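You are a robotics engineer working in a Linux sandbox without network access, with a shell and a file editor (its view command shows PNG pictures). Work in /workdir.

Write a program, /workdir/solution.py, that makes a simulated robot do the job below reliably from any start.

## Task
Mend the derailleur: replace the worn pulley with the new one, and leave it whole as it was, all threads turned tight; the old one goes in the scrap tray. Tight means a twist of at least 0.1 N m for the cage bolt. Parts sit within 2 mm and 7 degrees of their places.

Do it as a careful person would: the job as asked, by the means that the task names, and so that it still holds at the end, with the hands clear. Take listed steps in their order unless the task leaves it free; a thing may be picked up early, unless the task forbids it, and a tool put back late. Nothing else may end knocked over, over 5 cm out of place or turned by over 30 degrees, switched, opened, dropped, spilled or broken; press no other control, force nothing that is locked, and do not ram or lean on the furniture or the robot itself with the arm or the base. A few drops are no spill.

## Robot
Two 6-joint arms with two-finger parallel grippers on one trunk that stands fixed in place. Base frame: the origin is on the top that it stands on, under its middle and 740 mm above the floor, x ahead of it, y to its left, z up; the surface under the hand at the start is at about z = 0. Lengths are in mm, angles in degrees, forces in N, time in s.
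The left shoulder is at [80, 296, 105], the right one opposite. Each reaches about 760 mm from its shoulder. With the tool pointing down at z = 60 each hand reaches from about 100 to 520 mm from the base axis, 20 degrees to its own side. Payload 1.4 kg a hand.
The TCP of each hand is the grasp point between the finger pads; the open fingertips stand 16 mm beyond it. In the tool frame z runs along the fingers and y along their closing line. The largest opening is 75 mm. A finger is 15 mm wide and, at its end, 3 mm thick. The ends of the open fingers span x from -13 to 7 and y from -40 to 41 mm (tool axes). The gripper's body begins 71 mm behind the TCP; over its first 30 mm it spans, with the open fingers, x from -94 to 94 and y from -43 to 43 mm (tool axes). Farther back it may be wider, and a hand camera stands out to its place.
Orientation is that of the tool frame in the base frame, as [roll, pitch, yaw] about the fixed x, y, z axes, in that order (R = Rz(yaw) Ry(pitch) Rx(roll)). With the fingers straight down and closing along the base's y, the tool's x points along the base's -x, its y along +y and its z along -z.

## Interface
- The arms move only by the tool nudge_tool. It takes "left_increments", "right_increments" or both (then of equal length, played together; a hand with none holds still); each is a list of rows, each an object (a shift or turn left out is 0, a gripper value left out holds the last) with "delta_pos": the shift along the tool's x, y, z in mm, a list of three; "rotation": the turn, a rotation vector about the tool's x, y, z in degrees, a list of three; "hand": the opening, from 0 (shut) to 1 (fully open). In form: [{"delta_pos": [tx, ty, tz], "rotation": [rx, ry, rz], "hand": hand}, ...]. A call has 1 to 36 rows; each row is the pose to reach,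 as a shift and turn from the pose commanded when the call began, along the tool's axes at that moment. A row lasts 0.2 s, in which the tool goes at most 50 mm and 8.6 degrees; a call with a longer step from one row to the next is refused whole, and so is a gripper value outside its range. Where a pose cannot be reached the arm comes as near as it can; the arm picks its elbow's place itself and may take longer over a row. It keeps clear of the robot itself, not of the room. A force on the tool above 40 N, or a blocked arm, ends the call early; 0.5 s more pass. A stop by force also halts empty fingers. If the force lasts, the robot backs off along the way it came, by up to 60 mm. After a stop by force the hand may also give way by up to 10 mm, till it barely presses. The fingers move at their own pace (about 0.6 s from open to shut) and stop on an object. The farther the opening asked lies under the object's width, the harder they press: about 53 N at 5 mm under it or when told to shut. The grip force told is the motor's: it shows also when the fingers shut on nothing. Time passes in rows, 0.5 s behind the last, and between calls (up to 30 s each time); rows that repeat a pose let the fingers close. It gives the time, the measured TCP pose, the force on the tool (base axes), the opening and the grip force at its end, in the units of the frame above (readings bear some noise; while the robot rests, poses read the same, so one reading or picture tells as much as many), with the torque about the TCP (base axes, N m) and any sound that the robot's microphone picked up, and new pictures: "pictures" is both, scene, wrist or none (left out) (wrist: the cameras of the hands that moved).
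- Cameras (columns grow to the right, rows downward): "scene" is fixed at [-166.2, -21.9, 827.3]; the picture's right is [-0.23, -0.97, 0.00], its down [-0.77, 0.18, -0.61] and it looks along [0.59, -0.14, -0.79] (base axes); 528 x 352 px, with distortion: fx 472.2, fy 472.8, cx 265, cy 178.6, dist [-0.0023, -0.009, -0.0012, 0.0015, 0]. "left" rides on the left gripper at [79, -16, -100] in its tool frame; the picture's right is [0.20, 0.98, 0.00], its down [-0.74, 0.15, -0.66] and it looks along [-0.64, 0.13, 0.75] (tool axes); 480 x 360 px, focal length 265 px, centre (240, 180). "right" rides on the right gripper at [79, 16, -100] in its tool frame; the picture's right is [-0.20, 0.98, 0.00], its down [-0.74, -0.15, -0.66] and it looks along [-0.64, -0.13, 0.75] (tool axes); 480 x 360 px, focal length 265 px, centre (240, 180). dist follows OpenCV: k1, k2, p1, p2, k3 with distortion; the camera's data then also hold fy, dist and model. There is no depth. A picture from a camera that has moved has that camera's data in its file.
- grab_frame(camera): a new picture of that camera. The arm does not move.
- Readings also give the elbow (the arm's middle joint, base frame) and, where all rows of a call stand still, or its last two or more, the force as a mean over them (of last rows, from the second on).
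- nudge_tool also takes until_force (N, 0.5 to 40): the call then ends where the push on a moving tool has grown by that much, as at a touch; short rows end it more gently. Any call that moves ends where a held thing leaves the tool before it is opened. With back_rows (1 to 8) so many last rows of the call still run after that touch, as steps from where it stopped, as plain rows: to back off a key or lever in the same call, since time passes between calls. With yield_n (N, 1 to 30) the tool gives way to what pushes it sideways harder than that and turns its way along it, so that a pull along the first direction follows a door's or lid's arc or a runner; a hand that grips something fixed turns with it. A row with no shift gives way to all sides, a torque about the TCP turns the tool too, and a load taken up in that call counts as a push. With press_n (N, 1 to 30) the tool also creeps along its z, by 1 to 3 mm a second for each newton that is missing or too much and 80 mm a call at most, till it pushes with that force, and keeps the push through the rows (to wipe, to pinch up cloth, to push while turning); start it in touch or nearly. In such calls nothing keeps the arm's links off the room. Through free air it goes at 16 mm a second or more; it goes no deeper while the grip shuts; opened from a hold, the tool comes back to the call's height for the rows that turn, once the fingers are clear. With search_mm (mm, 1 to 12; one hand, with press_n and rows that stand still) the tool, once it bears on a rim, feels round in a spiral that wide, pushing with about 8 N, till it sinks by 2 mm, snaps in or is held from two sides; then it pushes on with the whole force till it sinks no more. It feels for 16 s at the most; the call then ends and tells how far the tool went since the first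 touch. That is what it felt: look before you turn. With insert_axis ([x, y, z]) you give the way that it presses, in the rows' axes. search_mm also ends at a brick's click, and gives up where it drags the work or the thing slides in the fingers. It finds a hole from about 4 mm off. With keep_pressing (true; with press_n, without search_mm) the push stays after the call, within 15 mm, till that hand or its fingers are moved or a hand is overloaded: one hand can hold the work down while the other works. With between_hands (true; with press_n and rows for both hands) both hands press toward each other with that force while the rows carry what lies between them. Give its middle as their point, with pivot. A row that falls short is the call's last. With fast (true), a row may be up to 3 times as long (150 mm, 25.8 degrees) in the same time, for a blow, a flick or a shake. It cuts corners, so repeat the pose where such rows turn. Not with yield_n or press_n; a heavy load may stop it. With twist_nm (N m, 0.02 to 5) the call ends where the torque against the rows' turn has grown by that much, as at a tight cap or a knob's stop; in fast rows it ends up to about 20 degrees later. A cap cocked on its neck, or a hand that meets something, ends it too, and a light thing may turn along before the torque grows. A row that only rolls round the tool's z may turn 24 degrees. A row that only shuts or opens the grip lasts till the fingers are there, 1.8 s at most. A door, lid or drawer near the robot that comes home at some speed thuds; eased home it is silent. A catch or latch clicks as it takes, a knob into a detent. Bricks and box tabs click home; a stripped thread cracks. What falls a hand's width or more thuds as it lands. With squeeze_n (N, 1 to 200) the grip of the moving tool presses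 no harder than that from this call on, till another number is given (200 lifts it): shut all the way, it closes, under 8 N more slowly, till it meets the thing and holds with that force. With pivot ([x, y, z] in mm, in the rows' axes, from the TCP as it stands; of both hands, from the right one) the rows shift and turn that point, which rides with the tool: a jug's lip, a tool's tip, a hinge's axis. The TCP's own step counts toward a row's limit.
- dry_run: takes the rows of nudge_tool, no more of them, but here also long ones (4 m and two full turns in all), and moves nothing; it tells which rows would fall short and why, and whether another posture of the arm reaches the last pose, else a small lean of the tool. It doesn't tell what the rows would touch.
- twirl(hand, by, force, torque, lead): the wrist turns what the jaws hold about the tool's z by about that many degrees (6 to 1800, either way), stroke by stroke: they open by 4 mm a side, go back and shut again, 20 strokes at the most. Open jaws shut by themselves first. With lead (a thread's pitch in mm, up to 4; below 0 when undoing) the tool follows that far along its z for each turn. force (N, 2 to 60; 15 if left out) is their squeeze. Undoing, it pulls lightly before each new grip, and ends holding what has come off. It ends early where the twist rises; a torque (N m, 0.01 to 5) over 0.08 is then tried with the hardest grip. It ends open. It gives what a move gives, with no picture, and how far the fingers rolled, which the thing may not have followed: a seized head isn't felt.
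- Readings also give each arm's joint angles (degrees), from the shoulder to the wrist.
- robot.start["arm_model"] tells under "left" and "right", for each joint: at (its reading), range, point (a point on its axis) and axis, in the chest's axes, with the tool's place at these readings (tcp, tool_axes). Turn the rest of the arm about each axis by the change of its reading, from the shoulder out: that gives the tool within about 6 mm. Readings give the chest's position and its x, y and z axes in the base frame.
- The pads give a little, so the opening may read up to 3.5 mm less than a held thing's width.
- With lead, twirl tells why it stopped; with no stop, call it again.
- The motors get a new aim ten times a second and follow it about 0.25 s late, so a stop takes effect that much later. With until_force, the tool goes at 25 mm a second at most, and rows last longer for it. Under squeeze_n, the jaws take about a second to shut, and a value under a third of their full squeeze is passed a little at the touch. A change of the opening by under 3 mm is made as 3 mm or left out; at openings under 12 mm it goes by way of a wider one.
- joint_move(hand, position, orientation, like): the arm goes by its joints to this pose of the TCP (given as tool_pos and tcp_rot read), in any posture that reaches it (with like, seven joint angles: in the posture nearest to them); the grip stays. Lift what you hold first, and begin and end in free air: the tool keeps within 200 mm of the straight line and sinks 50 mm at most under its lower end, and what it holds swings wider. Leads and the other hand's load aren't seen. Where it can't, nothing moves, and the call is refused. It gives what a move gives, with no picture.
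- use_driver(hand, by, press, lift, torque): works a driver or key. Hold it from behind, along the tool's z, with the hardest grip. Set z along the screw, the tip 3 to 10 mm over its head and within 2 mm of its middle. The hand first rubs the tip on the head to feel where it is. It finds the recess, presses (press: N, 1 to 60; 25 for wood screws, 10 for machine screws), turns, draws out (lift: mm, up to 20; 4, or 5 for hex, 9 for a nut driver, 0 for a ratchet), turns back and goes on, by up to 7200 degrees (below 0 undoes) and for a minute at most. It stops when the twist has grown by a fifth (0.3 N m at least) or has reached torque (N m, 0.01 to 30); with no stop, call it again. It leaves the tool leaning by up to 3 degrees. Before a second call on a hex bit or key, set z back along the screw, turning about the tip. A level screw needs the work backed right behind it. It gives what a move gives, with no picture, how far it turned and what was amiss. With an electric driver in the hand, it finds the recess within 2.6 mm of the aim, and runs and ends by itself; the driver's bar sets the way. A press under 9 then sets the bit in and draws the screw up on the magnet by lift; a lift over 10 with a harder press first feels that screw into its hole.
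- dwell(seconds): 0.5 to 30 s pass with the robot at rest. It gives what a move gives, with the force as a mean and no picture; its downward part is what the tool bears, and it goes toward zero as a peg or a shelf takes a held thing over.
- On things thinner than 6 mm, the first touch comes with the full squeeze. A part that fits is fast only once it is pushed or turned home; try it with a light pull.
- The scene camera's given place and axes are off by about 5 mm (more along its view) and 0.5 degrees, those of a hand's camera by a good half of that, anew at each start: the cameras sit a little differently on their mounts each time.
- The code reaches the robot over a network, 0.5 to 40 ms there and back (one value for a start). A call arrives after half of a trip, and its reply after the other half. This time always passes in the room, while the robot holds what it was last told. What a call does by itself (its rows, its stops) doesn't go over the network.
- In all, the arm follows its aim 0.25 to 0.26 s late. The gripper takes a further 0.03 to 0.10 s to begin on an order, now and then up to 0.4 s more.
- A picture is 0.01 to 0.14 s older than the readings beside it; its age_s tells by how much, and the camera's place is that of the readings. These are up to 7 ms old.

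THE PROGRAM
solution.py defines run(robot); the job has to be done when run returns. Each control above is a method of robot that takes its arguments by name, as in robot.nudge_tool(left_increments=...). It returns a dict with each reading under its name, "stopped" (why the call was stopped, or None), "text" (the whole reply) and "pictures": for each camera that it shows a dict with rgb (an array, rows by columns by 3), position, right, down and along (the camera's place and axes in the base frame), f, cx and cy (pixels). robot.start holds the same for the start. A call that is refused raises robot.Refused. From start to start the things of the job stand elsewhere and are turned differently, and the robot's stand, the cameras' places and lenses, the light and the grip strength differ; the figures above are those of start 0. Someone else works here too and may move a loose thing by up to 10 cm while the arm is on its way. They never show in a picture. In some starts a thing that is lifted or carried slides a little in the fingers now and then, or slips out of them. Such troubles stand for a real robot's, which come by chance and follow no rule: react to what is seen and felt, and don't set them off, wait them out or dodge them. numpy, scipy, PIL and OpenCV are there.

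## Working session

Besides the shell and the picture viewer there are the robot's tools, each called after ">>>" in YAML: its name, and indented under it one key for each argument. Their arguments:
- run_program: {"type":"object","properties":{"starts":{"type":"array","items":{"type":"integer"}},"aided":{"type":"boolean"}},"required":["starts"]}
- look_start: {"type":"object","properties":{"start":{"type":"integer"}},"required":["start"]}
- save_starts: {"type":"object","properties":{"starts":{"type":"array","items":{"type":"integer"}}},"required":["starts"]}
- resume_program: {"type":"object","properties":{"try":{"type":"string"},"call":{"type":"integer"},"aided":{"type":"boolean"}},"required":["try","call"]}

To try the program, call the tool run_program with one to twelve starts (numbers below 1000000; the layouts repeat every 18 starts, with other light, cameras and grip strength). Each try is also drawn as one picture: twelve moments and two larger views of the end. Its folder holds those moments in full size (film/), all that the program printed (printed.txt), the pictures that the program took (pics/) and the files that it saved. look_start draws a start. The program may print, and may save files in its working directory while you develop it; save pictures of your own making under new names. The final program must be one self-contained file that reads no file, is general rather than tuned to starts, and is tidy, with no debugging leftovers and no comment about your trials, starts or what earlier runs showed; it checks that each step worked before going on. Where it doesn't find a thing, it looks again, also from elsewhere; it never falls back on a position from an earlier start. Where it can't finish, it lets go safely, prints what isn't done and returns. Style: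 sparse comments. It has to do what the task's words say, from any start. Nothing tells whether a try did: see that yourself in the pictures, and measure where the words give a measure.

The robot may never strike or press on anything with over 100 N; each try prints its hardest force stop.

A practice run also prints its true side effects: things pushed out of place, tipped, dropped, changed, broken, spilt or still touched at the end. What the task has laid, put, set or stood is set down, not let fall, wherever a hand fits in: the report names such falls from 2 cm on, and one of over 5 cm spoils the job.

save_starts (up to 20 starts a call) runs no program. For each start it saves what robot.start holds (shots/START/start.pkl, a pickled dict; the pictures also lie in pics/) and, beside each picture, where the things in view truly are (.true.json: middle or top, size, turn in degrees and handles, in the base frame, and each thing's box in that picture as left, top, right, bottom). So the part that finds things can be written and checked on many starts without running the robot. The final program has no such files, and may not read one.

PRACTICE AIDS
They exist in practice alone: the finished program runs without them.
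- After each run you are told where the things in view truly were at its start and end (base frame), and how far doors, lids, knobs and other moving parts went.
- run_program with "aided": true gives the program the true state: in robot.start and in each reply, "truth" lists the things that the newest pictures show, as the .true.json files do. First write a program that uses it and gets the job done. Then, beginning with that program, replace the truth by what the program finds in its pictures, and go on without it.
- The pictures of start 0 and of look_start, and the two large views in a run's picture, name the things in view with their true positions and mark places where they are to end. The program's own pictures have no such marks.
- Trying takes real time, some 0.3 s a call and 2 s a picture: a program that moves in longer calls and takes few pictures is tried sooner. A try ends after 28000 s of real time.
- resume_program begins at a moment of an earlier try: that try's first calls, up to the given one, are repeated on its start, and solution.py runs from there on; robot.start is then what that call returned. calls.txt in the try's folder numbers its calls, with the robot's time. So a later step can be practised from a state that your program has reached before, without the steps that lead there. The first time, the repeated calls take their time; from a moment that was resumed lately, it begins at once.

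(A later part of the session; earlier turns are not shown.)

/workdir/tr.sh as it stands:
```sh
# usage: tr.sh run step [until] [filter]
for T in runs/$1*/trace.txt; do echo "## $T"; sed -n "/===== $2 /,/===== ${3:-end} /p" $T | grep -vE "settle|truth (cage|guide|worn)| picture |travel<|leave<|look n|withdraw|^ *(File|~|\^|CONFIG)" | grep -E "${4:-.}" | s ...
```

>>> run_program:
  starts: [12,2,10,4,17,0,16,15]
  aided: true

```text
start 12: the program ran to its end; ended at 180 s after 143 calls; force stops 7, the hardest at 40 N; side effects: none; picture: runs/030_start12/film.png
truly, at the start (base frame, mm): guide pulley middle [341.0, -203.0, 67.0], turned -45.0 degrees; new pulley middle [647.0, -268.0, 5.0], turned -127.0 degrees; cage plate middle [366.0, -228.0, 80.0], turned -45.0 degrees; cage bolt middle [392.0, -253.0, 75.0], turned -45.0 degrees; worn pulley middle [392.0, -254.0, 67.0], turned -45.0 degrees; scrap tray top [225.0, -30.0, 4.0], turned -45.0 degrees; derailleur parts board middle [556.0, -418.0, 26.0], turned -65.0 degrees; scrap tray middle [225.0, -30.0, 13.0], turned -45.0 degrees; derailleur leaflet middle [567.0, 35.0, 133.0], turned -44.0 degrees
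truly, at the end (base frame, mm): guide pulley middle [341.0, -203.0, 67.0], turned -45.0 degrees; new pulley middle [649.0, -267.0, 5.0], turned -123.0 degrees; cage plate middle [366.0, -228.0, 80.0], turned -45.0 degrees; cage bolt middle [341.0, -202.0, 75.0], turned -45.0 degrees; cage bolt middle [392.0, -253.0, 75.0], turned -45.0 degrees; worn pulley middle [392.0, -254.0, 67.0], turned -45.0 degrees; scrap tray top [225.0, -30.0, 4.0], turned -45.0 degrees; derailleur parts board middle [556.0, -418.0, 26.0], turned -65.0 degrees; scrap tray middle [225.0, -30.0, 13.0], turned -45.0 degrees; derailleur leaflet middle [567.0, 35.0, 133.0], turned -44.0 degrees
FAILED in undoing the first cage bolt call 141 Trouble("the new pulley couldn't be picked up")

start 2: the program ran to its end; ended at 93 s after 98 calls; force stops 0; side effects: none; picture: runs/030_start2/film.png
truly, at the start (base frame, mm): guide pulley middle [270.0, -273.0, 67.0], turned -45.0 degrees; new pulley middle [421.0, -321.0, 13.0], turned 100.0 degrees; cage plate middle [296.0, -298.0, 80.0], turned -45.0 degrees; cage bolt middle [270.0, -273.0, 75.0], turned -45.0 degrees; cage bolt middle [321.0, -324.0, 75.0], turned -45.0 degrees; worn pulley middle [321.0, -324.0, 67.0], turned -45.0 degrees; scrap tray top [154.0, -100.0, 4.0], turned -45.0 degrees; derailleur parts board middle [523.0, -426.0, 26.0], turned -15.0 degrees; hex driver middle [601.0, -406.0, 84.0], turned -15.0 degrees; derailleur leaflet middle [568.0, -86.0, 133.0], turned -48.0 degrees; scrap tray middle [154.0, -100.0, 13.0], turned -45.0 degrees
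truly, at the end (base frame, mm): guide pulley middle [270.0, -273.0, 67.0], turned -45.0 degrees; new pulley middle [267.0, -379.0, 5.0], turned 68.0 degrees; cage plate middle [296.0, -298.0, 80.0], turned -45.0 degrees; cage bolt middle [270.0, -273.0, 75.0], turned -45.0 degrees; cage bolt middle [321.0, -324.0, 75.0], turned -45.0 degrees; worn pulley middle [321.0, -324.0, 67.0], turned -45.0 degrees; scrap tray top [154.0, -100.0, 4.0], turned -45.0 degrees; derailleur parts board middle [523.0, -426.0, 26.0], turned -15.0 degrees; scrap tray middle [154.0, -100.0, 13.0], turned -45.0 degrees; hex driver middle [601.0, -406.0, 84.0], turned -15.0 degrees; derailleur leaflet middle [568.0, -86.0, 133.0], turned -48.0 degrees
ran through

start 10: the program ran to its end; ended at 60 s after 63 calls; force stops 0; side effects: none; picture: runs/030_start10/film.png
truly, at the start (base frame, mm): guide pulley middle [270.0, -273.0, 67.0], turned -45.0 degrees; new pulley middle [503.0, -437.0, 17.0], turned -10.0 degrees; cage plate middle [296.0, -298.0, 80.0], turned -45.0 degrees; cage bolt middle [321.0, -324.0, 75.0], turned -45.0 degrees; worn pulley middle [321.0, -324.0, 67.0], turned -45.0 degrees; scrap tray top [154.0, -100.0, 4.0], turned -45.0 degrees; derailleur parts board middle [516.0, -416.0, 26.0], turned -47.0 degrees; derailleur leaflet middle [377.0, -40.0, 133.0], turned -44.0 degrees; scrap tray middle [154.0, -100.0, 13.0], turned -45.0 degrees
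truly, at the end (base frame, mm): guide pulley middle [270.0, -273.0, 67.0], turned -45.0 degrees; new pulley middle [502.0, -438.0, 17.0], turned -2.0 degrees; cage plate middle [296.0, -298.0, 80.0], turned -45.0 degrees; cage bolt middle [270.0, -273.0, 75.0], turned -45.0 degrees; cage bolt middle [321.0, -324.0, 75.0], turned -45.0 degrees; worn pulley middle [321.0, -324.0, 67.0], turned -45.0 degrees; scrap tray top [154.0, -100.0, 4.0], turned -45.0 degrees; derailleur parts board middle [516.0, -416.0, 26.0], turned -47.0 degrees; derailleur leaflet middle [377.0, -40.0, 133.0], turned -44.0 degrees; scrap tray middle [154.0, -100.0, 13.0], turned -45.0 degrees
FAILED in undoing the first cage bolt call 58 Trouble('the part is not seen in the fingers')

start 4: the program ran to its end; ended at 277 s after 264 calls; force stops 0; side effects: none; picture: runs/030_start4/film.png
truly, at the start (base frame, mm): guide pulley middle [341.0, -203.0, 67.0], turned -45.0 degrees; new pulley middle [604.0, -416.0, 17.0], turned -34.0 degrees; cage plate middle [366.0, -228.0, 80.0], turned -45.0 degrees; cage bolt middle [392.0, -253.0, 75.0], turned -45.0 degrees; worn pulley middle [392.0, -254.0, 67.0], turned -45.0 degrees; scrap tray top [225.0, -30.0, 4.0], turned -45.0 degrees; derailleur parts board middle [550.0, -446.0, 26.0], turned -81.0 degrees; hex driver middle [600.0, -509.0, 84.0], turned -81.0 degrees; scrap tray middle [225.0, -30.0, 13.0], turned -45.0 degrees; derailleur leaflet middle [602.0, 13.0, 133.0], turned -39.0 degrees
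truly, at the end (base frame, mm): guide pulley middle [341.0, -203.0, 67.0], turned -45.0 degrees; new pulley middle [611.0, -415.0, 17.0], turned -34.0 degrees; cage plate middle [366.0, -228.0, 80.0], turned -45.0 degrees; cage bolt middle [341.0, -202.0, 75.0], turned -45.0 degrees; cage bolt middle [392.0, -253.0, 75.0], turned -45.0 degrees; worn pulley middle [392.0, -254.0, 67.0], turned -45.0 degrees; scrap tray top [225.0, -30.0, 4.0], turned -45.0 degrees; derailleur parts board middle [550.0, -446.0, 26.0], turned -81.0 degrees; scrap tray middle [225.0, -30.0, 13.0], turned -45.0 degrees; hex driver middle [600.0, -509.0, 84.0], turned -81.0 degrees; derailleur leaflet middle [602.0, 13.0, 133.0], turned -39.0 degrees
FAILED in undoing the first cage bolt call 262 Trouble("the new pulley couldn't be picked up")

start 17: the program ran to its end; ended at 68 s after 66 calls; force stops 0; side effects: none; picture: runs/030_start17/film.png
truly, at the start (base frame, mm): guide pulley middle [306.0, -238.0, 67.0], turned -45.0 degrees; new pulley middle [409.0, -255.0, 7.0], turned 2.0 degrees; cage plate middle [331.0, -263.0, 80.0], turned -45.0 degrees; cage bolt middle [305.0, -238.0, 75.0], turned -45.0 degrees; cage bolt middle [356.0, -288.0, 75.0], turned -45.0 degrees; worn pulley middle [357.0, -289.0, 67.0], turned -45.0 degrees; scrap tray top [190.0, -65.0, 4.0], turned -45.0 degrees; derailleur parts board middle [574.0, -433.0, 26.0], turned -21.0 degrees; derailleur leaflet middle [472.0, -16.0, 133.0], turned -43.0 degrees; hex driver middle [653.0, -420.0, 84.0], turned -21.0 degrees; scrap tray middle [190.0, -65.0, 13.0], turned -45.0 degrees
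truly, at the end (base frame, mm): guide pulley middle [306.0, -238.0, 67.0], turned -45.0 degrees; new pulley middle [288.0, -323.0, 5.0], turned -105.0 degrees; cage plate middle [331.0, -263.0, 80.0], turned -45.0 degrees; cage bolt middle [305.0, -238.0, 75.0], turned -45.0 degrees; cage bolt middle [356.0, -288.0, 75.0], turned -45.0 degrees; worn pulley middle [357.0, -289.0, 67.0], turned -45.0 degrees; scrap tray top [190.0, -65.0, 4.0], turned -45.0 degrees; derailleur leaflet middle [472.0, -16.0, 133.0], turned -43.0 degrees; scrap tray middle [190.0, -65.0, 13.0], turned -45.0 degrees; derailleur parts board middle [574.0, -433.0, 26.0], turned -21.0 degrees; hex driver middle [653.0, -420.0, 84.0], turned -21.0 degrees
ran through

start 0: the program ran to its end; ended at 72 s after 68 calls; force stops 0; side effects: none; picture: runs/030_start0/film.png
truly, at the start (base frame, mm): guide pulley middle [341.0, -203.0, 67.0], turned -45.0 degrees; new pulley middle [472.0, -211.0, 5.0], turned -21.0 degrees; cage plate middle [366.0, -228.0, 80.0], turned -45.0 degrees; cage bolt middle [341.0, -202.0, 75.0], turned -45.0 degrees; cage bolt middle [392.0, -253.0, 75.0], turned -45.0 degrees; worn pulley middle [392.0, -254.0, 67.0], turned -45.0 degrees; scrap tray top [225.0, -30.0, 4.0], turned -45.0 degrees; derailleur parts board middle [539.0, -408.0, 26.0], turned -22.0 degrees; hex driver middle [619.0, -397.0, 84.0], turned -22.0 degrees; derailleur leaflet middle [624.0, -85.0, 133.0], turned -55.0 degrees; scrap tray middle [225.0, -30.0, 13.0], turned -45.0 degrees
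truly, at the end (base frame, mm): guide pulley middle [341.0, -203.0, 67.0], turned -45.0 degrees; new pulley middle [463.0, -222.0, 5.0], turned -39.0 degrees; cage plate middle [366.0, -228.0, 80.0], turned -45.0 degrees; cage bolt middle [341.0, -202.0, 75.0], turned -45.0 degrees; cage bolt middle [392.0, -253.0, 75.0], turned -45.0 degrees; worn pulley middle [392.0, -254.0, 67.0], turned -45.0 degrees; scrap tray top [225.0, -30.0, 4.0], turned -45.0 degrees; derailleur parts board middle [539.0, -408.0, 26.0], turned -22.0 degrees; scrap tray middle [225.0, -30.0, 13.0], turned -45.0 degrees; hex driver middle [619.0, -397.0, 84.0], turned -22.0 degrees; derailleur leaflet middle [624.0, -85.0, 133.0], turned -55.0 degrees
ran through

start 16: the program ran to its end; ended at 84 s after 70 calls; force stops 0; side effects: none; picture: runs/030_start16/film.png
truly, at the start (base frame, mm): guide pulley middle [341.0, -203.0, 67.0], turned -45.0 degrees; new pulley middle [559.0, -167.0, 5.0], turned -99.0 degrees; cage plate middle [366.0, -228.0, 80.0], turned -45.0 degrees; cage bolt middle [341.0, -202.0, 75.0], turned -45.0 degrees; cage bolt middle [392.0, -253.0, 75.0], turned -45.0 degrees; worn pulley middle [392.0, -254.0, 67.0], turned -45.0 degrees; scrap tray top [225.0, -30.0, 4.0], turned -45.0 degrees; derailleur parts board middle [608.0, -396.0, 26.0], turned -28.0 degrees; hex driver middle [688.0, -393.0, 84.0], turned -28.0 degrees; scrap tray middle [225.0, -30.0, 13.0], turned -45.0 degrees; derailleur leaflet middle [641.0, -33.0, 133.0], turned -44.0 degrees
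truly, at the end (base frame, mm): guide pulley middle [341.0, -203.0, 67.0], turned -45.0 degrees; new pulley middle [263.0, -192.0, 5.0], turned -97.0 degrees; cage plate middle [366.0, -228.0, 80.0], turned -45.0 degrees; cage bolt middle [341.0, -202.0, 75.0], turned -45.0 degrees; cage bolt middle [392.0, -253.0, 75.0], turned -45.0 degrees; worn pulley middle [392.0, -254.0, 67.0], turned -45.0 degrees; scrap tray top [225.0, -30.0, 4.0], turned -45.0 degrees; scrap tray middle [225.0, -30.0, 13.0], turned -45.0 degrees; derailleur leaflet middle [641.0, -33.0, 133.0], turned -44.0 degrees; derailleur parts board middle [608.0, -396.0, 26.0], turned -28.0 degrees; hex driver middle [688.0, -393.0, 84.0], turned -28.0 degrees
ran through

start 15: the program ran to its end; ended at 23 s after 24 calls; force stops 0; side effects: none; picture: runs/030_start15/film.png
truly, at the start (base frame, mm): guide pulley middle [377.0, -238.0, 67.0], turned -45.0 degrees; new pulley middle [618.0, -342.0, 17.0], turned 154.0 degrees; cage plate middle [402.0, -263.0, 80.0], turned -45.0 degrees; cage bolt middle [376.0, -238.0, 75.0], turned -45.0 degrees; cage bolt middle [427.0, -288.0, 75.0], turned -45.0 degrees; worn pulley middle [427.0, -289.0, 67.0], turned -45.0 degrees; scrap tray top [260.0, -65.0, 4.0], turned -45.0 degrees; derailleur parts board middle [629.0, -331.0, 26.0], turned -41.0 degrees; scrap tray middle [260.0, -65.0, 13.0], turned -45.0 degrees; derailleur leaflet middle [600.0, 29.0, 133.0], turned -52.0 degrees
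truly, at the end (base frame, mm): guide pulley middle [377.0, -238.0, 67.0], turned -45.0 degrees; new pulley middle [618.0, -342.0, 17.0], turned 154.0 degrees; cage plate middle [402.0, -263.0, 80.0], turned -45.0 degrees; cage bolt middle [376.0, -238.0, 75.0], turned -45.0 degrees; cage bolt middle [427.0, -288.0, 75.0], turned -45.0 degrees; worn pulley middle [427.0, -289.0, 67.0], turned -45.0 degrees; scrap tray top [260.0, -65.0, 4.0], turned -45.0 degrees; scrap tray middle [260.0, -65.0, 13.0], turned -45.0 degrees; derailleur parts board middle [629.0, -331.0, 26.0], turned -41.0 degrees; derailleur leaflet middle [600.0, 29.0, 133.0], turned -52.0 degrees; hex driver middle [709.0, -347.0, 84.0], turned -41.0 degrees
FAILED in finding the parts call 22 Trouble("the derailleur wasn't found")
```

```bash
cd /workdir; sh tr.sh 030 1 end "truth|fit_part|plan|grip<|Trouble|stopped|release"
```

```text
## runs/030_start0/trace.txt
 plan [94.9 83. 11.6] axis [0. 0.] yaw 48.0
 fit_part n 51 1.0 new [97.7 87.5 -0. ] axis [-0.2 0. ] yaw 73.2
 plan [97.7 87.5 6.6] axis [0. 0.] yaw 53.2
 fit_part n 51 1.0 new [99.5 85.7 0.3] axis [-0.1 -0. ] yaw 73.2
 fit_part n 43 1.0 new [99.8 85.8 -0.5] axis [0.3 0. ] yaw 73.0
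 fit_part n 41 0.95 new [99.2 86.3 -0.4] axis [0.2 0.2] yaw 73.0
51 44s fingers<grip<pick_pulley 3 [99.7 86.2 8.4 -0.1 0.1 52.8] F [0.4, 0.4, 2.5] w 21.1 
 truth new pulley [99. 86.3 14. ] -16.0 1
 fit_part n 31 0.84 new [98.7 84.8 9.8] axis [1.3 1.7] yaw 77.5
 truth new pulley [99.7 72.8 5. ] -39.0 0
 plan [-69.6 -33. 7.6] axis [1.3 -0.5] yaw 158.3
63 63s fingers<release<set_down 3 [-70.9 -32.8 1.9 0.2 1.4 158.5] F [0.5, -0.1, -0.2] w 36.1 
## runs/030_start10/trace.txt
 plan [283.5 49.1 11.6] axis [0. 0.] yaw -24.0
 fit_part n 55 1.0 new [281.1 50.1 14. ] axis [-1. 0.7] yaw 84.0
 plan [281.1 50.1 20.7] axis [0. 0.] yaw -26.0
 fit_part n 42 0.76 new [282. 48.8 12.4] axis [-0.2 -0. ] yaw 83.9
 fit_part n 29 0.64 new [281.7 48.5 12.4] axis [0.6 -0.8] yaw 84.0
 fit_part n 22 0.52 new [281.9 48. 13. ] axis [0.5 -0.7] yaw 84.1
56 49s fingers<grip<pick_pulley 3 [281.1 47.7 21.1 0.8 0.2 -25.7] F [-1.0, 0.4, 1.6] w 21.0 
 truth new pulley [280.7 47.4 29. ] -2.0 0
 fit_part n 16 0.43 new None
 raise Trouble('the part is not seen in the fingers')
<run_path>.Trouble: the part is not seen in the fingers
## runs/030_start12/trace.txt
 plan [256.6 167.2 14.3] axis [-17.3 -17.5] yaw 45.3
 fit_part n 50 1.0 new [266.5 175.9 3.5] axis [0.1 -0.1] yaw 65.6
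 plan [268.1 177.5 12.7] axis [-17.2 -17.6] yaw 45.6
 fit_part n 51 1.0 new [270.8 179.8 6.1] axis [-0.1 -0.1] yaw 65.5
 fit_part n 3 0.08 new None
 plan [268.1 177.5 12.7] axis [-17.2 -17.6] yaw 45.6
 fit_part n 49 0.98 new [285.6 195.8 33.8] axis [-4. -4.2] yaw 65.4
 plan [287. 197.3 43.8] axis [-24.2 -24.6] yaw 45.2
 fit_part n 0 0.0 new None
 plan [287. 197.3 43.8] axis [-24.2 -24.6] yaw 45.2
 fit_part n 27 1.0 new [265.5 174.5 0.9] axis [-0.5 -0.5] yaw 32.8
 plan [266.9 176.3 10.2] axis [-14.8 -19.7] yaw 52.8
 fit_part n 50 1.0 new [270.3 177.4 5.2] axis [0. -0.1] yaw 32.7
 truth new pulley [263. 172.5 5. ] -123.0 0
 fit_part n 0 0.0 new None
 plan [266.9 176.3 10.2] axis [-14.8 -19.7] yaw 52.8
 fit_part n 48 0.96 new [287.6 197.1 35.6] axis [-4.1 -4.4] yaw 68.9
 plan [288.9 198.6 45.6] axis [-22.9 -26.2] yaw 48.9
 fit_part n 0 0.0 new None
 plan [288.9 198.6 45.6] axis [-22.9 -26.2] yaw 48.9
 fit_part n 27 1.0 new [265.6 176.1 0.9] axis [-0.4 -0.3] yaw 36.2
 plan [267.2 177.8 10.2] axis [-17. -17.8] yaw 46.2
 fit_part n 6 0.12 new None
 plan [267.2 177.8 10.2] axis [-17. -17.8] yaw 46.2
 fit_part n 45 0.9 new [288.4 199.2 34.7] axis [-4.7 -4.3] yaw 68.5
 plan [289.6 200.7 44.7] axis [-23.6 -25.9] yaw 48.8
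 fit_part n 0 0.0 new None
 plan [289.6 200.7 44.7] axis [-23.6 -25.9] yaw 48.8
 fit_part n 29 1.0 new [266.3 175.5 1.4] axis [-0.5 -0.3] yaw 68.9
 plan [267.8 177.2 10.7] axis [-16.1 -18.6] yaw 48.9
 fit_part n 50 1.0 new [269.6 180.6 6.5] axis [-0.2 -0.2] yaw 69.2
 fit_part n 2 0.05 new None
 plan [267.8 177.2 10.7] axis [-16.1 -18.6] yaw 48.9
 fit_part n 49 0.98 new [285.8 198.1 37.8] axis [-3.8 -4.3] yaw 69.2
 plan [287.1 199.7 47.8] axis [-22.5 -26.1] yaw 49.2
 fit_part n 0 0.0 new None
 raise Trouble("the new pulley couldn't be picked up")
<run_path>.Trouble: the new pulley couldn't be picked up
## runs/030_start15/trace.txt
## runs/030_start16/trace.txt
 plan [124.1 175. 11.6] axis [0. 0.] yaw -33.2
 fit_part n 54 0.96 new [128.1 181.7 2.6] axis [-0.9 -0.7] yaw 60.6
 plan [128.1 181.7 9.3] axis [0. 0.] yaw 170.6
 fit_part n 50 0.98 new [129.6 179.8 0.1] axis [-0.6 0.2] yaw 60.5
 fit_part n 44 1.0 new [129.7 180. 0.3] axis [-0.7 -0.1] yaw 60.4
 fit_part n 42 1.0 new [129.5 180.4 0.9] axis [-0.8 0.1] yaw 60.6
53 52s fingers<grip<pick_pulley 3 [129.5 181.3 8.3 -0.1 -0.9 170.3] F [-1.1, 0.1, 0.4] w 22.6 
 truth new pulley [128.7 181. 20. ] -99.0 0
 fit_part n 39 1.0 new [128.4 182.3 16. ] axis [-1.7 -0.1] yaw 60.8
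 truth new pulley [-60.8 -36.8 138. ] 166.0 0
 plan [-60.9 -46. 7.4] axis [0.7 0. ] yaw 171.4
65 74s fingers<release<set_down 3 [-61.7 -47.8 7.2 -0.3 0.3 171.3] F [-0.3, -0.6, -0.4] w 36.3 
## runs/030_start17/trace.txt
 plan [83.4 59.8 11.6] axis [0. 0.] yaw 55.6
 fit_part n 51 1.0 new [86.2 61.1 1.3] axis [9.1 -0. ] yaw 63.1
 plan [87.3 61.1 7.8] axis [9.1 -0. ] yaw 53.2
 fit_part n 56 1.0 new [83.1 60.6 1.7] axis [9.3 -0. ] yaw 63.2
 fit_part n 44 1.0 new [84.4 60.1 1.7] axis [9.6 -0.2] yaw 63.2
 fit_part n 41 1.0 new [84.8 59.8 1.5] axis [9.4 -0.1] yaw 63.0
50 42s fingers<grip<pick_pulley 3 [86.3 61.4 9.3 0.3 9.2 53.2] F [0.3, 0.2, 2.0] w 22.3 
 truth new pulley [84.1 60.1 16. ] 1.0 10
 fit_part n 42 0.98 new [84.3 58.3 10.7] axis [10.5 0.2] yaw 62.6
 truth new pulley [54.4 -64.3 139. ] -12.0 0
 plan [49.1 -74.6 8.2] axis [0.2 0.9] yaw -54.0
61 59s fingers<release<set_down 3 [48.9 -74.6 8.2 -1. 0.6 -53.9] F [-0.1, -0.6, 0.0] w 36.4 
## runs/030_start2/trace.txt
 plan [141.6 73. 11.6] axis [0. 0.] yaw 46.3
 fit_part n 75 1.0 new [141.9 74. 8.4] axis [-23.4 -13.9] yaw 34.2
 plan [138.8 72. 15.8] axis [-8.5 -13.2] yaw 4.5
 fit_part n 50 0.86 new [142.7 74.5 8.2] axis [-23.3 -12.5] yaw 34.1
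 fit_part n 38 0.83 new [142.8 74.3 8.5] axis [-22.6 -12.5] yaw 34.1
 fit_part n 23 0.5 new None
 plan [138.8 72. 15.8] axis [-8.5 -13.2] yaw 4.5
 fit_part n 75 1.0 new [143.6 74.7 7.6] axis [-22.5 -12. ] yaw 69.0
 plan [141. 73.3 13.6] axis [-22.5 -12. ] yaw 3.8
 fit_part n 51 1.0 new [142.3 74.5 8.6] axis [-22.7 -12.3] yaw 69.3
 fit_part n 40 0.91 new [143.4 73.5 7.9] axis [-22.3 -12.5] yaw 69.1
 fit_part n 31 0.74 new [143.3 74. 7.9] axis [-22.3 -12.3] yaw 69.0
81 68s fingers<grip<pick_pulley 3 [139.5 74.3 14.6 12.5 -22.4 3.5] F [-1.8, 1.0, 4.5] w 22.4 
 truth new pulley [134.4 70.7 18. ] 99.0 27
 fit_part n 24 0.59 new [136.8 71.9 14.1] axis [-22.6 -11.8] yaw 67.4
 truth new pulley [81.3 -71.4 136. ] 123.0 2
 plan [74.4 -78.4 7.5] axis [0.7 -1. ] yaw -27.4
93 85s fingers<release<set_down 3 [74. -75.6 7.9 1.8 0.9 -27.8] F [0.9, -0.3, 6.5] w 36.2 
## runs/030_start4/trace.txt
 plan [350.4 42.9 14.3] axis [-20. -14.3] yaw 35.8
 fit_part n 51 1.0 new [339.5 37.4 11.8] axis [-0.5 -0.3] yaw 60.3
 plan [341.5 38.5 21.1] axis [-21.4 -12.3] yaw 30.3
 fit_part n 49 0.96 new [339.7 34.2 14.6] axis [-0.4 0.1] yaw 59.9
 fit_part n 41 0.85 new [337.8 35.9 15.8] axis [-0.3 0.1] yaw 60.1
 fit_part n 38 0.83 new [337.5 35. 14.6] axis [0. -0.] yaw 60.2
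59 58s fingers<grip<pick_pulley 3 [340. 35.9 25. 12.8 -21.7 30.1] F [1.2, 0.0, 0.9] w 20.6 
 plan [341.5 38.5 21.1] axis [-21.4 -12.3] yaw 30.3
 truth new pulley [338. 35.4 17. ] -37.0 0
 fit_part n 51 1.0 new [341.3 36.9 10.9] axis [-0.2 -0.4] yaw 56.9
 plan [343.1 38.3 20.2] axis [-19.7 -14.7] yaw 36.9
 fit_part n 50 0.98 new [338.9 36.5 15.5] axis [-0.4 -0.2] yaw 56.9
 fit_part n 49 0.96 new [337.5 36.3 15.1] axis [-0. -0.1] yaw 57.0
 truth new pulley [337.3 36.1 17. ] -38.0 0
 fit_part n 43 0.9 new [337.7 36.1 15.2] axis [-0. 0.] yaw 56.5
88 88s fingers<grip<pick_pulley 3 [340.1 38. 24.9 15. -20.7 36.4] F [-1.4, 0.5, -0.2] w 20.6 
 plan [343.1 38.3 20.2] axis [-19.7 -14.7] yaw 36.9
 truth new pulley [338. 36.8 17. ] -31.0 0
 fit_part n 51 1.0 new [341.4 36.8 11.8] axis [-0.1 -0.3] yaw 63.0
 plan [343.3 38. 21. ] axis [-20.8 -13.3] yaw 33.0
 fit_part n 48 0.94 new [339.6 36.8 14.3] axis [-0.2 -0.1] yaw 63.1
 fit_part n 42 0.82 new [339. 36.9 15.1] axis [-0.2 0. ] yaw 63.1
 fit_part n 40 0.87 new [338.2 37.7 15.1] axis [-0.1 -0.1] yaw 63.3
115 117s fingers<grip<pick_pulley 3 [340.3 38.5 24.9 13.7 -21.3 33.3] F [1.2, 0.4, 1.8] w 20.6 
 plan [343.3 38. 21. ] axis [-20.8 -13.3] yaw 33.0
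 truth new pulley [337.3 37.5 17. ] -33.0 0
 fit_part n 51 1.0 new [340.7 39.5 10.5] axis [-0.2 -0.4] yaw 60.9
 plan [342.7 40.7 19.8] axis [-21.3 -12.5] yaw 30.9
 fit_part n 48 0.94 new [339.4 37.5 14. ] axis [-0.1 -0.1] yaw 60.6
 fit_part n 40 0.87 new [338.9 36.5 15.9] axis [0.1 -0.2] yaw 60.8
 fit_part n 37 0.82 new [338.6 37.1 15.8] axis [-0.2 -0. ] yaw 60.7
144 147s fingers<grip<pick_pulley 3 [340.3 38.5 25.8 12.8 -21.8 30.7] F [-1.3, 0.5, -0.9] w 20.6 
 plan [342.7 40.7 19.8] axis [-21.3 -12.5] yaw 30.9
 truth new pulley [338.7 37.5 17. ] -37.0 0
 fit_part n 51 1.0 new [342.4 39.3 10.9] axis [0. -0.4] yaw 56.9
 plan [344.2 40.6 20.2] axis [-19.8 -14.7] yaw 36.9
 fit_part n 50 0.98 new [339.6 37.6 14.8] axis [-0.2 -0.2] yaw 56.8
 fit_part n 43 0.96 new [340. 37.5 15.3] axis [-0.2 -0. ] yaw 56.8
 fit_part n 44 0.94 new [340. 36.6 14.7] axis [-0.1 -0. ] yaw 56.8
173 177s fingers<grip<pick_pulley 3 [342. 39.1 24.9 15.2 -20.3 36.8] F [-0.6, 0.6, 0.6] w 20.6 
 plan [344.2 40.6 20.2] axis [-19.8 -14.7] yaw 36.9
 truth new pulley [339.4 38.2 17. ] -31.0 0
 fit_part n 50 0.98 new [342.5 39.6 12.6] axis [0. -0.4] yaw 62.6
 plan [344.4 40.8 21.8] axis [-20.9 -13.2] yaw 32.6
 fit_part n 48 0.94 new [341.2 38.6 14.3] axis [0. -0.] yaw 62.5
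 fit_part n 42 0.91 new [340.6 38.3 15.1] axis [-0. 0.] yaw 62.6
 fit_part n 26 0.59 new [341. 37.8 15.4] axis [-0.2 -0. ] yaw 62.4
200 206s fingers<grip<pick_pulley 3 [343.2 39.8 25.2 13.6 -21.4 32.2] F [2.6, 0.6, 0.7] w 20.6 
 plan [344.4 40.8 21.8] axis [-20.9 -13.2] yaw 32.6
 truth new pulley [340.1 38.9 17. ] -35.0 0
 fit_part n 51 1.0 new [342.3 40.7 11.2] axis [-0.2 -0.3] yaw 58.7
 plan [344.1 42.1 20.5] axis [-19.3 -15.3] yaw 38.7
 fit_part n 50 0.98 new [340.5 39.8 14.4] axis [-0.3 -0.1] yaw 58.7
 fit_part n 48 0.98 new [340.7 38.7 14.7] axis [-0.2 -0.1] yaw 58.7
 fit_part n 42 0.86 new [340.5 39.2 16. ] axis [-0.2 -0.1] yaw 58.7
229 237s fingers<grip<pick_pulley 3 [342.6 41.3 26.1 15.8 -19.9 38.8] F [4.9, -1.8, 3.0] w 20.6 
 plan [344.1 42.1 20.5] axis [-19.3 -15.3] yaw 38.7
 truth new pulley [340.1 40.3 17. ] -30.0 0
 fit_part n 51 1.0 new [344.3 40.2 11.6] axis [0.1 -0.4] yaw 63.9
 plan [346.2 41.5 20.9] axis [-20.5 -13.6] yaw 33.9
 fit_part n 49 0.96 new [341.7 41.1 14.7] axis [-0.5 -0.1] yaw 64.0
 fit_part n 46 0.9 new [341.3 40.9 15.2] axis [-0.3 0.1] yaw 64.1
 fit_part n 46 0.92 new [341.6 39.6 14.4] axis [-0. -0.1] yaw 64.1
258 267s fingers<grip<pick_pulley 3 [343.8 40.9 24.9 14.5 -21.4 33.9] F [0.7, -0.3, 2.9] w 20.6 
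 raise Trouble("the new pulley couldn't be picked up")
<run_path>.Trouble: the new pulley couldn't be picked up
```

```bash
cd /workdir; ls; wc -l src/*; cat config.py; cat mk.sh; cat src/a_geom.py
```

```text
__pycache__
build.py
config.py
dev.py
edges.py
mk.sh
mont.py
off.py
pics
pv.py
runs
shots
solution.py
src
start0
sub.py
sv.py
t1.py
t2.py
t3.py
t4.py
t5.py
tmp
tr.sh
  227 src/a_geom.py
  165 src/b_vision.py
  206 src/c_arm.py
  128 src/d_find.py
  231 src/e_job.py
  444 src/f_job.py
   13 src/x1.py
   32 src/x10.py
   34 src/x11.py
   29 src/x12.py
   24 src/x13.py
   30 src/x14.py
   21 src/x15.py
   30 src/x16.py
   32 src/x17.py
   13 src/x18.py
   17 src/x2.py
   24 src/x3.py
   29 src/x4.py
   19 src/x5.py
   23 src/x6.py
   20 src/x7.py
   27 src/x8.py
   28 src/x9.py
   88 src/x_base.py
   84 src/z_dev.py
 2018 total
def pick(job, g):
    job.take_new()
    spot = job.free_spot(job.frame.p, 35)
    job.set_down(job.plan([(p @ job.held.inverse(), 0) for p in g['spun'](spot, range(0, 360, 15))], 36), 36)
instead = {1: pick}; last = 1
cd /workdir; python3 build.py d_find.py e_job.py f_job.py $1 && python3 -m py_compile solution.py
"""Replaces a derailleur's worn pulley with the right hand, guided by its hand camera."""
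from itertools import chain

import cv2
import numpy as np
from scipy.spatial.transform import Rotation

UP = np.array([0., 0., 1.])
TIP = 16.0
OPEN = 75.0
CAMERA_POS = np.array([79., 16., -100.])
CAMERA_ROT = Rotation.from_matrix(np.array(
    [[-0.2021, 0.9794, 0.0], [-0.7383, -0.1524, -0.657], [-0.6434, -0.1328, 0.7539]]).T).as_matrix()


class Trouble(Exception):
    pass


def turn(vector):
    return Rotation.from_rotvec(vector, degrees=True).as_matrix()


def turn_vector(matrix):
    return Rotation.from_matrix(matrix).as_rotvec(degrees=True)


def spin(angle):
    return turn([0, 0, angle])


def unit(v):
    return np.asarray(v, float) / (np.linalg.norm(v) + 1e-12)


def heading(v):
    return float(np.degrees(np.arctan2(v[1], v[0])))


def wrap(angle, period=360.0):
    return (angle + period / 2) % period - period / 2


def down(yaw):
    """Fingers down; the camera then looks toward the heading yaw."""
    return spin(yaw) @ np.diag([-1., 1., -1.])


class Pose:
    def __init__(self, p=(0, 0, 0), R=np.eye(3)):
        self.p, self.R = np.array(p, float), np.array(R, float)

    def __matmul__(self, other):
        return Pose(self.p + self.R @ other.p, self.R @ other.R)

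    def __call__(self, points):
        return np.asarray(points, float) @ self.R.T + self.p

    def inverse(self):
        return Pose(-self.R.T @ self.p, self.R.T)

    def plus(self, step):
        """Shifted by step[:3] and turned on the spot by step[3:6], both in the outer axes."""
        return Pose(self.p + step[:3], turn(step[3:6]) @ self.R)

    def minus(self, other):
        return np.r_[self.p - other.p, turn_vector(self.R @ other.R.T)]

    def shifted(self, by):
        return Pose(self.p + by, self.R)

    def raised(self, by):
        return Pose(self.p + UP * by, self.R)

    def at_height(self, z):
        return Pose([self.p[0], self.p[1], z], self.R)

    @property
    def tilt(self):
        return float(np.degrees(np.arccos(min(1.0, abs(self.R[2, 2])))))


def line(a, b, n):
    return [a.plus(b.minus(a) * k / n) for k in range(1, n + 1)]


# ---------------------------------------------------------------- outlines

BRIGHT, DARK = np.full(3, 1 / 3), np.full(3, -1 / 3)
STEEL_ON_BLUE = np.array([0.6, 0.3, 0.0])
BLUE_ON_TABLE = np.array([-0.8, 0.0, 0.4])
RED = np.array([0.6, -0.3, -0.3])


class Edges:
    """Points on outlines that run anticlockwise, with tangents and the colour step from outside to inside.
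    A walled point is the top of a side wall, and only counts where that wall is turned away."""

    def __init__(self, points, tangents, step, name, walled=True):
        n = len(points)
        self.points, self.tangents = np.asarray(points, float), np.asarray(tangents, float)
        self.step = np.broadcast_to(step, (n, 3))
        self.name = np.broadcast_to(np.asarray(name, object), n)
        self.walled = np.broadcast_to(walled, n)

    def fields(self):
        return self.points, self.tangents, self.step, self.name, self.walled

    def __add__(self, other):
        return Edges(*(np.concatenate(pair) for pair in zip(self.fields(), other.fields())))

    def __getitem__(self, which):
        return Edges(*(field[which] for field in self.fields()))

    def placed(self, pose):
        return Edges(pose(self.points), self.tangents @ pose.R.T, self.step, self.name, self.walled)


def join(parts):
    parts = list(parts)
    return sum(parts[1:], parts[0])


def path(corners, counts, step, name, walled=True, trim=0.1):
    corners = np.asarray(corners, float)
    points, tangents = [], []
    for a, b, n in zip(corners[:-1], corners[1:], np.broadcast_to(counts, len(corners) - 1)):
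        for k in range(n):
            points.append(a + (b - a) * (trim + (1 - 2 * trim) * (k + 0.5) / n))
            tangents.append(unit(b - a))
    return Edges(points, tangents, step, name, walled)


def arc(centre, radius, n, step, name, walled=True, span=(0, 360)):
    a = np.radians(span[0] + (span[1] - span[0]) * (np.arange(n) + 0.5) / n)
    return Edges(np.c_[np.cos(a), np.sin(a), 0 * a] * radius + centre,
                 np.c_[-np.sin(a), np.cos(a), 0 * a], step, name, walled)


def hexagon(centre, flat, n, step, name):
    a = np.radians(30 + 60 * np.arange(7))
    return path(np.c_[np.cos(a), np.sin(a), 0 * a] * flat / 0.866 + centre, n, step, name, trim=0.15)


def teeth(z, tip, tip_half, root_half, step, name):
    tooth = path([[20, -root_half, z], [tip, -tip_half, z], [tip, tip_half, z], [20, root_half, z]],
                 [2, 1, 2], step, name, trim=0.15)
    return join(tooth.placed(Pose(R=spin(k * TOOTH))) for k in range(11))


# The derailleur's frame: origin on the table under the guide pulley, x toward the other pulley.
TOOTH = 360 / 11
SPAN = 72.0
PULLEY_Z, PLATE_Z, HEAD_Z, RIB_Z = 62.0, 76.0, 81.0, 87.0
STAND = join([hexagon([x, y, 10.2], 4.4, 2, STEEL_ON_BLUE, 'screw') for x in (-38, 59.7) for y in (28.3, 91.2)]
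             + [hexagon([18, 78, 47.35], 6.4, 3, BRIGHT, 'knuckle'),
                path([[-49, 16.9, 6.6], [71.2, 16.9, 6.6], [71.2, 102.2, 6.6], [-49, 102.2, 6.6], [-49, 16.9, 6.6]],
                     14, BLUE_ON_TABLE, 'base', trim=0.03)])
STAND_COVER = [(64, (0, 0), (0, 0), 26), (60, (0, 0), (SPAN, 0), 11), (58, (-17, 14), (-17, 14), 16),
               (45, (-17, 14), (18, 78), 15), (32, (-17, 14), (18, 78), 16), (20, (18, 78), (18, 78), 13),
               (38, (18, 78), (46, 88), 5)]
# Pulleys have their origin at the foot of the bore, the plate at the middle of its top face.
GUIDE = teeth(6.68, 26.05, 1.78, 2.7, BRIGHT, 'guide')
WORN = teeth(6.5, 24.78, 0.78, 1.54, DARK, 'worn')
NEW = teeth(6.65, 26.0, 1.66, 2.6, RED, 'new') + arc([0, 0, 10.65], 9.04, 20, -RED, 'ring', walled=False)
PLATE = join([arc([-SPAN / 2, 0, 0], 14.7, 30, BRIGHT, 'plate', span=(37, 323)),
              arc([SPAN / 2, 0, 0], 14.7, 30, BRIGHT, 'plate', span=(-143, 143)),
              path([[-20, -7.8, 0], [20, -7.8, 0]], 12, BRIGHT, 'plate', trim=0),
              path([[20, 7.8, 0], [-20, 7.8, 0]], 12, BRIGHT, 'plate', trim=0)])
INNER = join([arc([SPAN, 0, 62], 12.7, 24, DARK, 'inner', span=(-135, 135)),
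              path([[29, -7.8, 62], [60, -7.8, 62]], 8, DARK, 'inner', trim=0),
              path([[60, 7.8, 62], [29, 7.8, 62]], 8, DARK, 'inner', trim=0)])
PLATE_COVER = [(-1, (-36, 0), (-36, 0), 16), (-1, (36, 0), (36, 0), 16), (-1, (-36, 0), (36, 0), 9)] + [
    (z, (-11, 0), (11, 0), 3.5) for z in (4, 8, 11)]
PLATE_SEAT = Pose([SPAN / 2, 0, PLATE_Z])
FLANGE = arc([0, 0, 0.6], 6.67, 24, DARK, 'flange', walled=False)
# The finger on the tool's +y side, shut: far root, far tip, near tip, outer tip, knee, shoulder.
FINGER = np.array([[-51.1, 1.87, -37.4], [-6.6, 0, 15.2], [5.45, 0.2, 15.95], [6.14, 2.64, 16.1],
                   [6.2, 7.45, -11.3], [6.4, 23.6, -50.3]])
# Upright columns, each given as height, two ends and radius.
STAND_SOLIDS = [(73, (0, 0), (0, 0), 26.5), (76, (0, 0), (SPAN, 0), 13), (59, (-17, 14), (-17, 14), 17),
                (48, (-17, 14), (18, 78), 17), (43, (18, 78), (48, 89), 7), (43, (18, 78), (14, 104), 7)]
LEAFLET_SIZE, LEAFLET_FACE = (420, 265), unit([0, -2, 1])


def off_line(points, a, b):
    """Level distances from a segment."""
    d, points = np.subtract(b, a), points[..., :2] - a
    along = np.clip(points @ d / (d @ d + 1e-9), 0, 1)
    return np.linalg.norm(points - along[..., None] * d, axis=-1)


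def covered(points, eye, cover):
    """Which points lie behind level capsules, each given as height, two ends and radius."""
    hidden = np.zeros(len(points), bool)
    for z, a, b, radius in cover:
        t = (z - points[:, 2]) / (eye[2] - points[:, 2])
        hidden |= (t > 1e-3) & (off_line(points + t[:, None] * (eye - points), a, b) < radius)
    return hidden


def moved_cover(cover, pose):
    return [(pose([*a, z])[2], pose([*a, z])[:2], pose([*b, z])[:2], r) for z, a, b, r in cover]


def finger_edges(width):
    parts = []
    for side in (-1, 1):
        corners = (FINGER + [0, width / 2, 0]) * [1, side, 1]
        corners[0] = corners[1] + 0.7 * (corners[0] - corners[1])
        far = int(width > (15 if side < 0 else 50))
        part = path(corners, [40 * far, 6 * far, 2 * (width > 8), 14, 24], DARK, 'finger', False, 0.08)
        part.tangents = part.tangents * -side
        parts.append(part)
    return join(parts)



def hand_points(width):
    """Points on fingers, body, camera and wrist, in the fingertips' frame."""
    sections = (0, 7, 3), (13, 18, 5), (27, 30, 8), (40, 41, 13), (53, 52, 19), (66, 94, 24)
    fingers = [[x, side * (width / 2 + y), -back] for back, far, thick in sections
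               for x in np.linspace(-far, 6.5, 2 + far // 16) for side in (-1, 1) for y in (0, thick)]
    body = [[x, y, -back] for x in range(-94, 11, 26) for y in (-43, -15, 15, 43) for back in (87, 117)]
    camera = [[x, y, -back] for x in (40, 72, 102) for y in (0, 32) for back in (108, 141)]
    wrist = [[x - 44, y, -back] for x, y in ((40, 0), (-40, 0), (0, 40), (0, -40)) for back in (150, 190, 230)]
    return np.array(fingers + body + camera + wrist, float)
```

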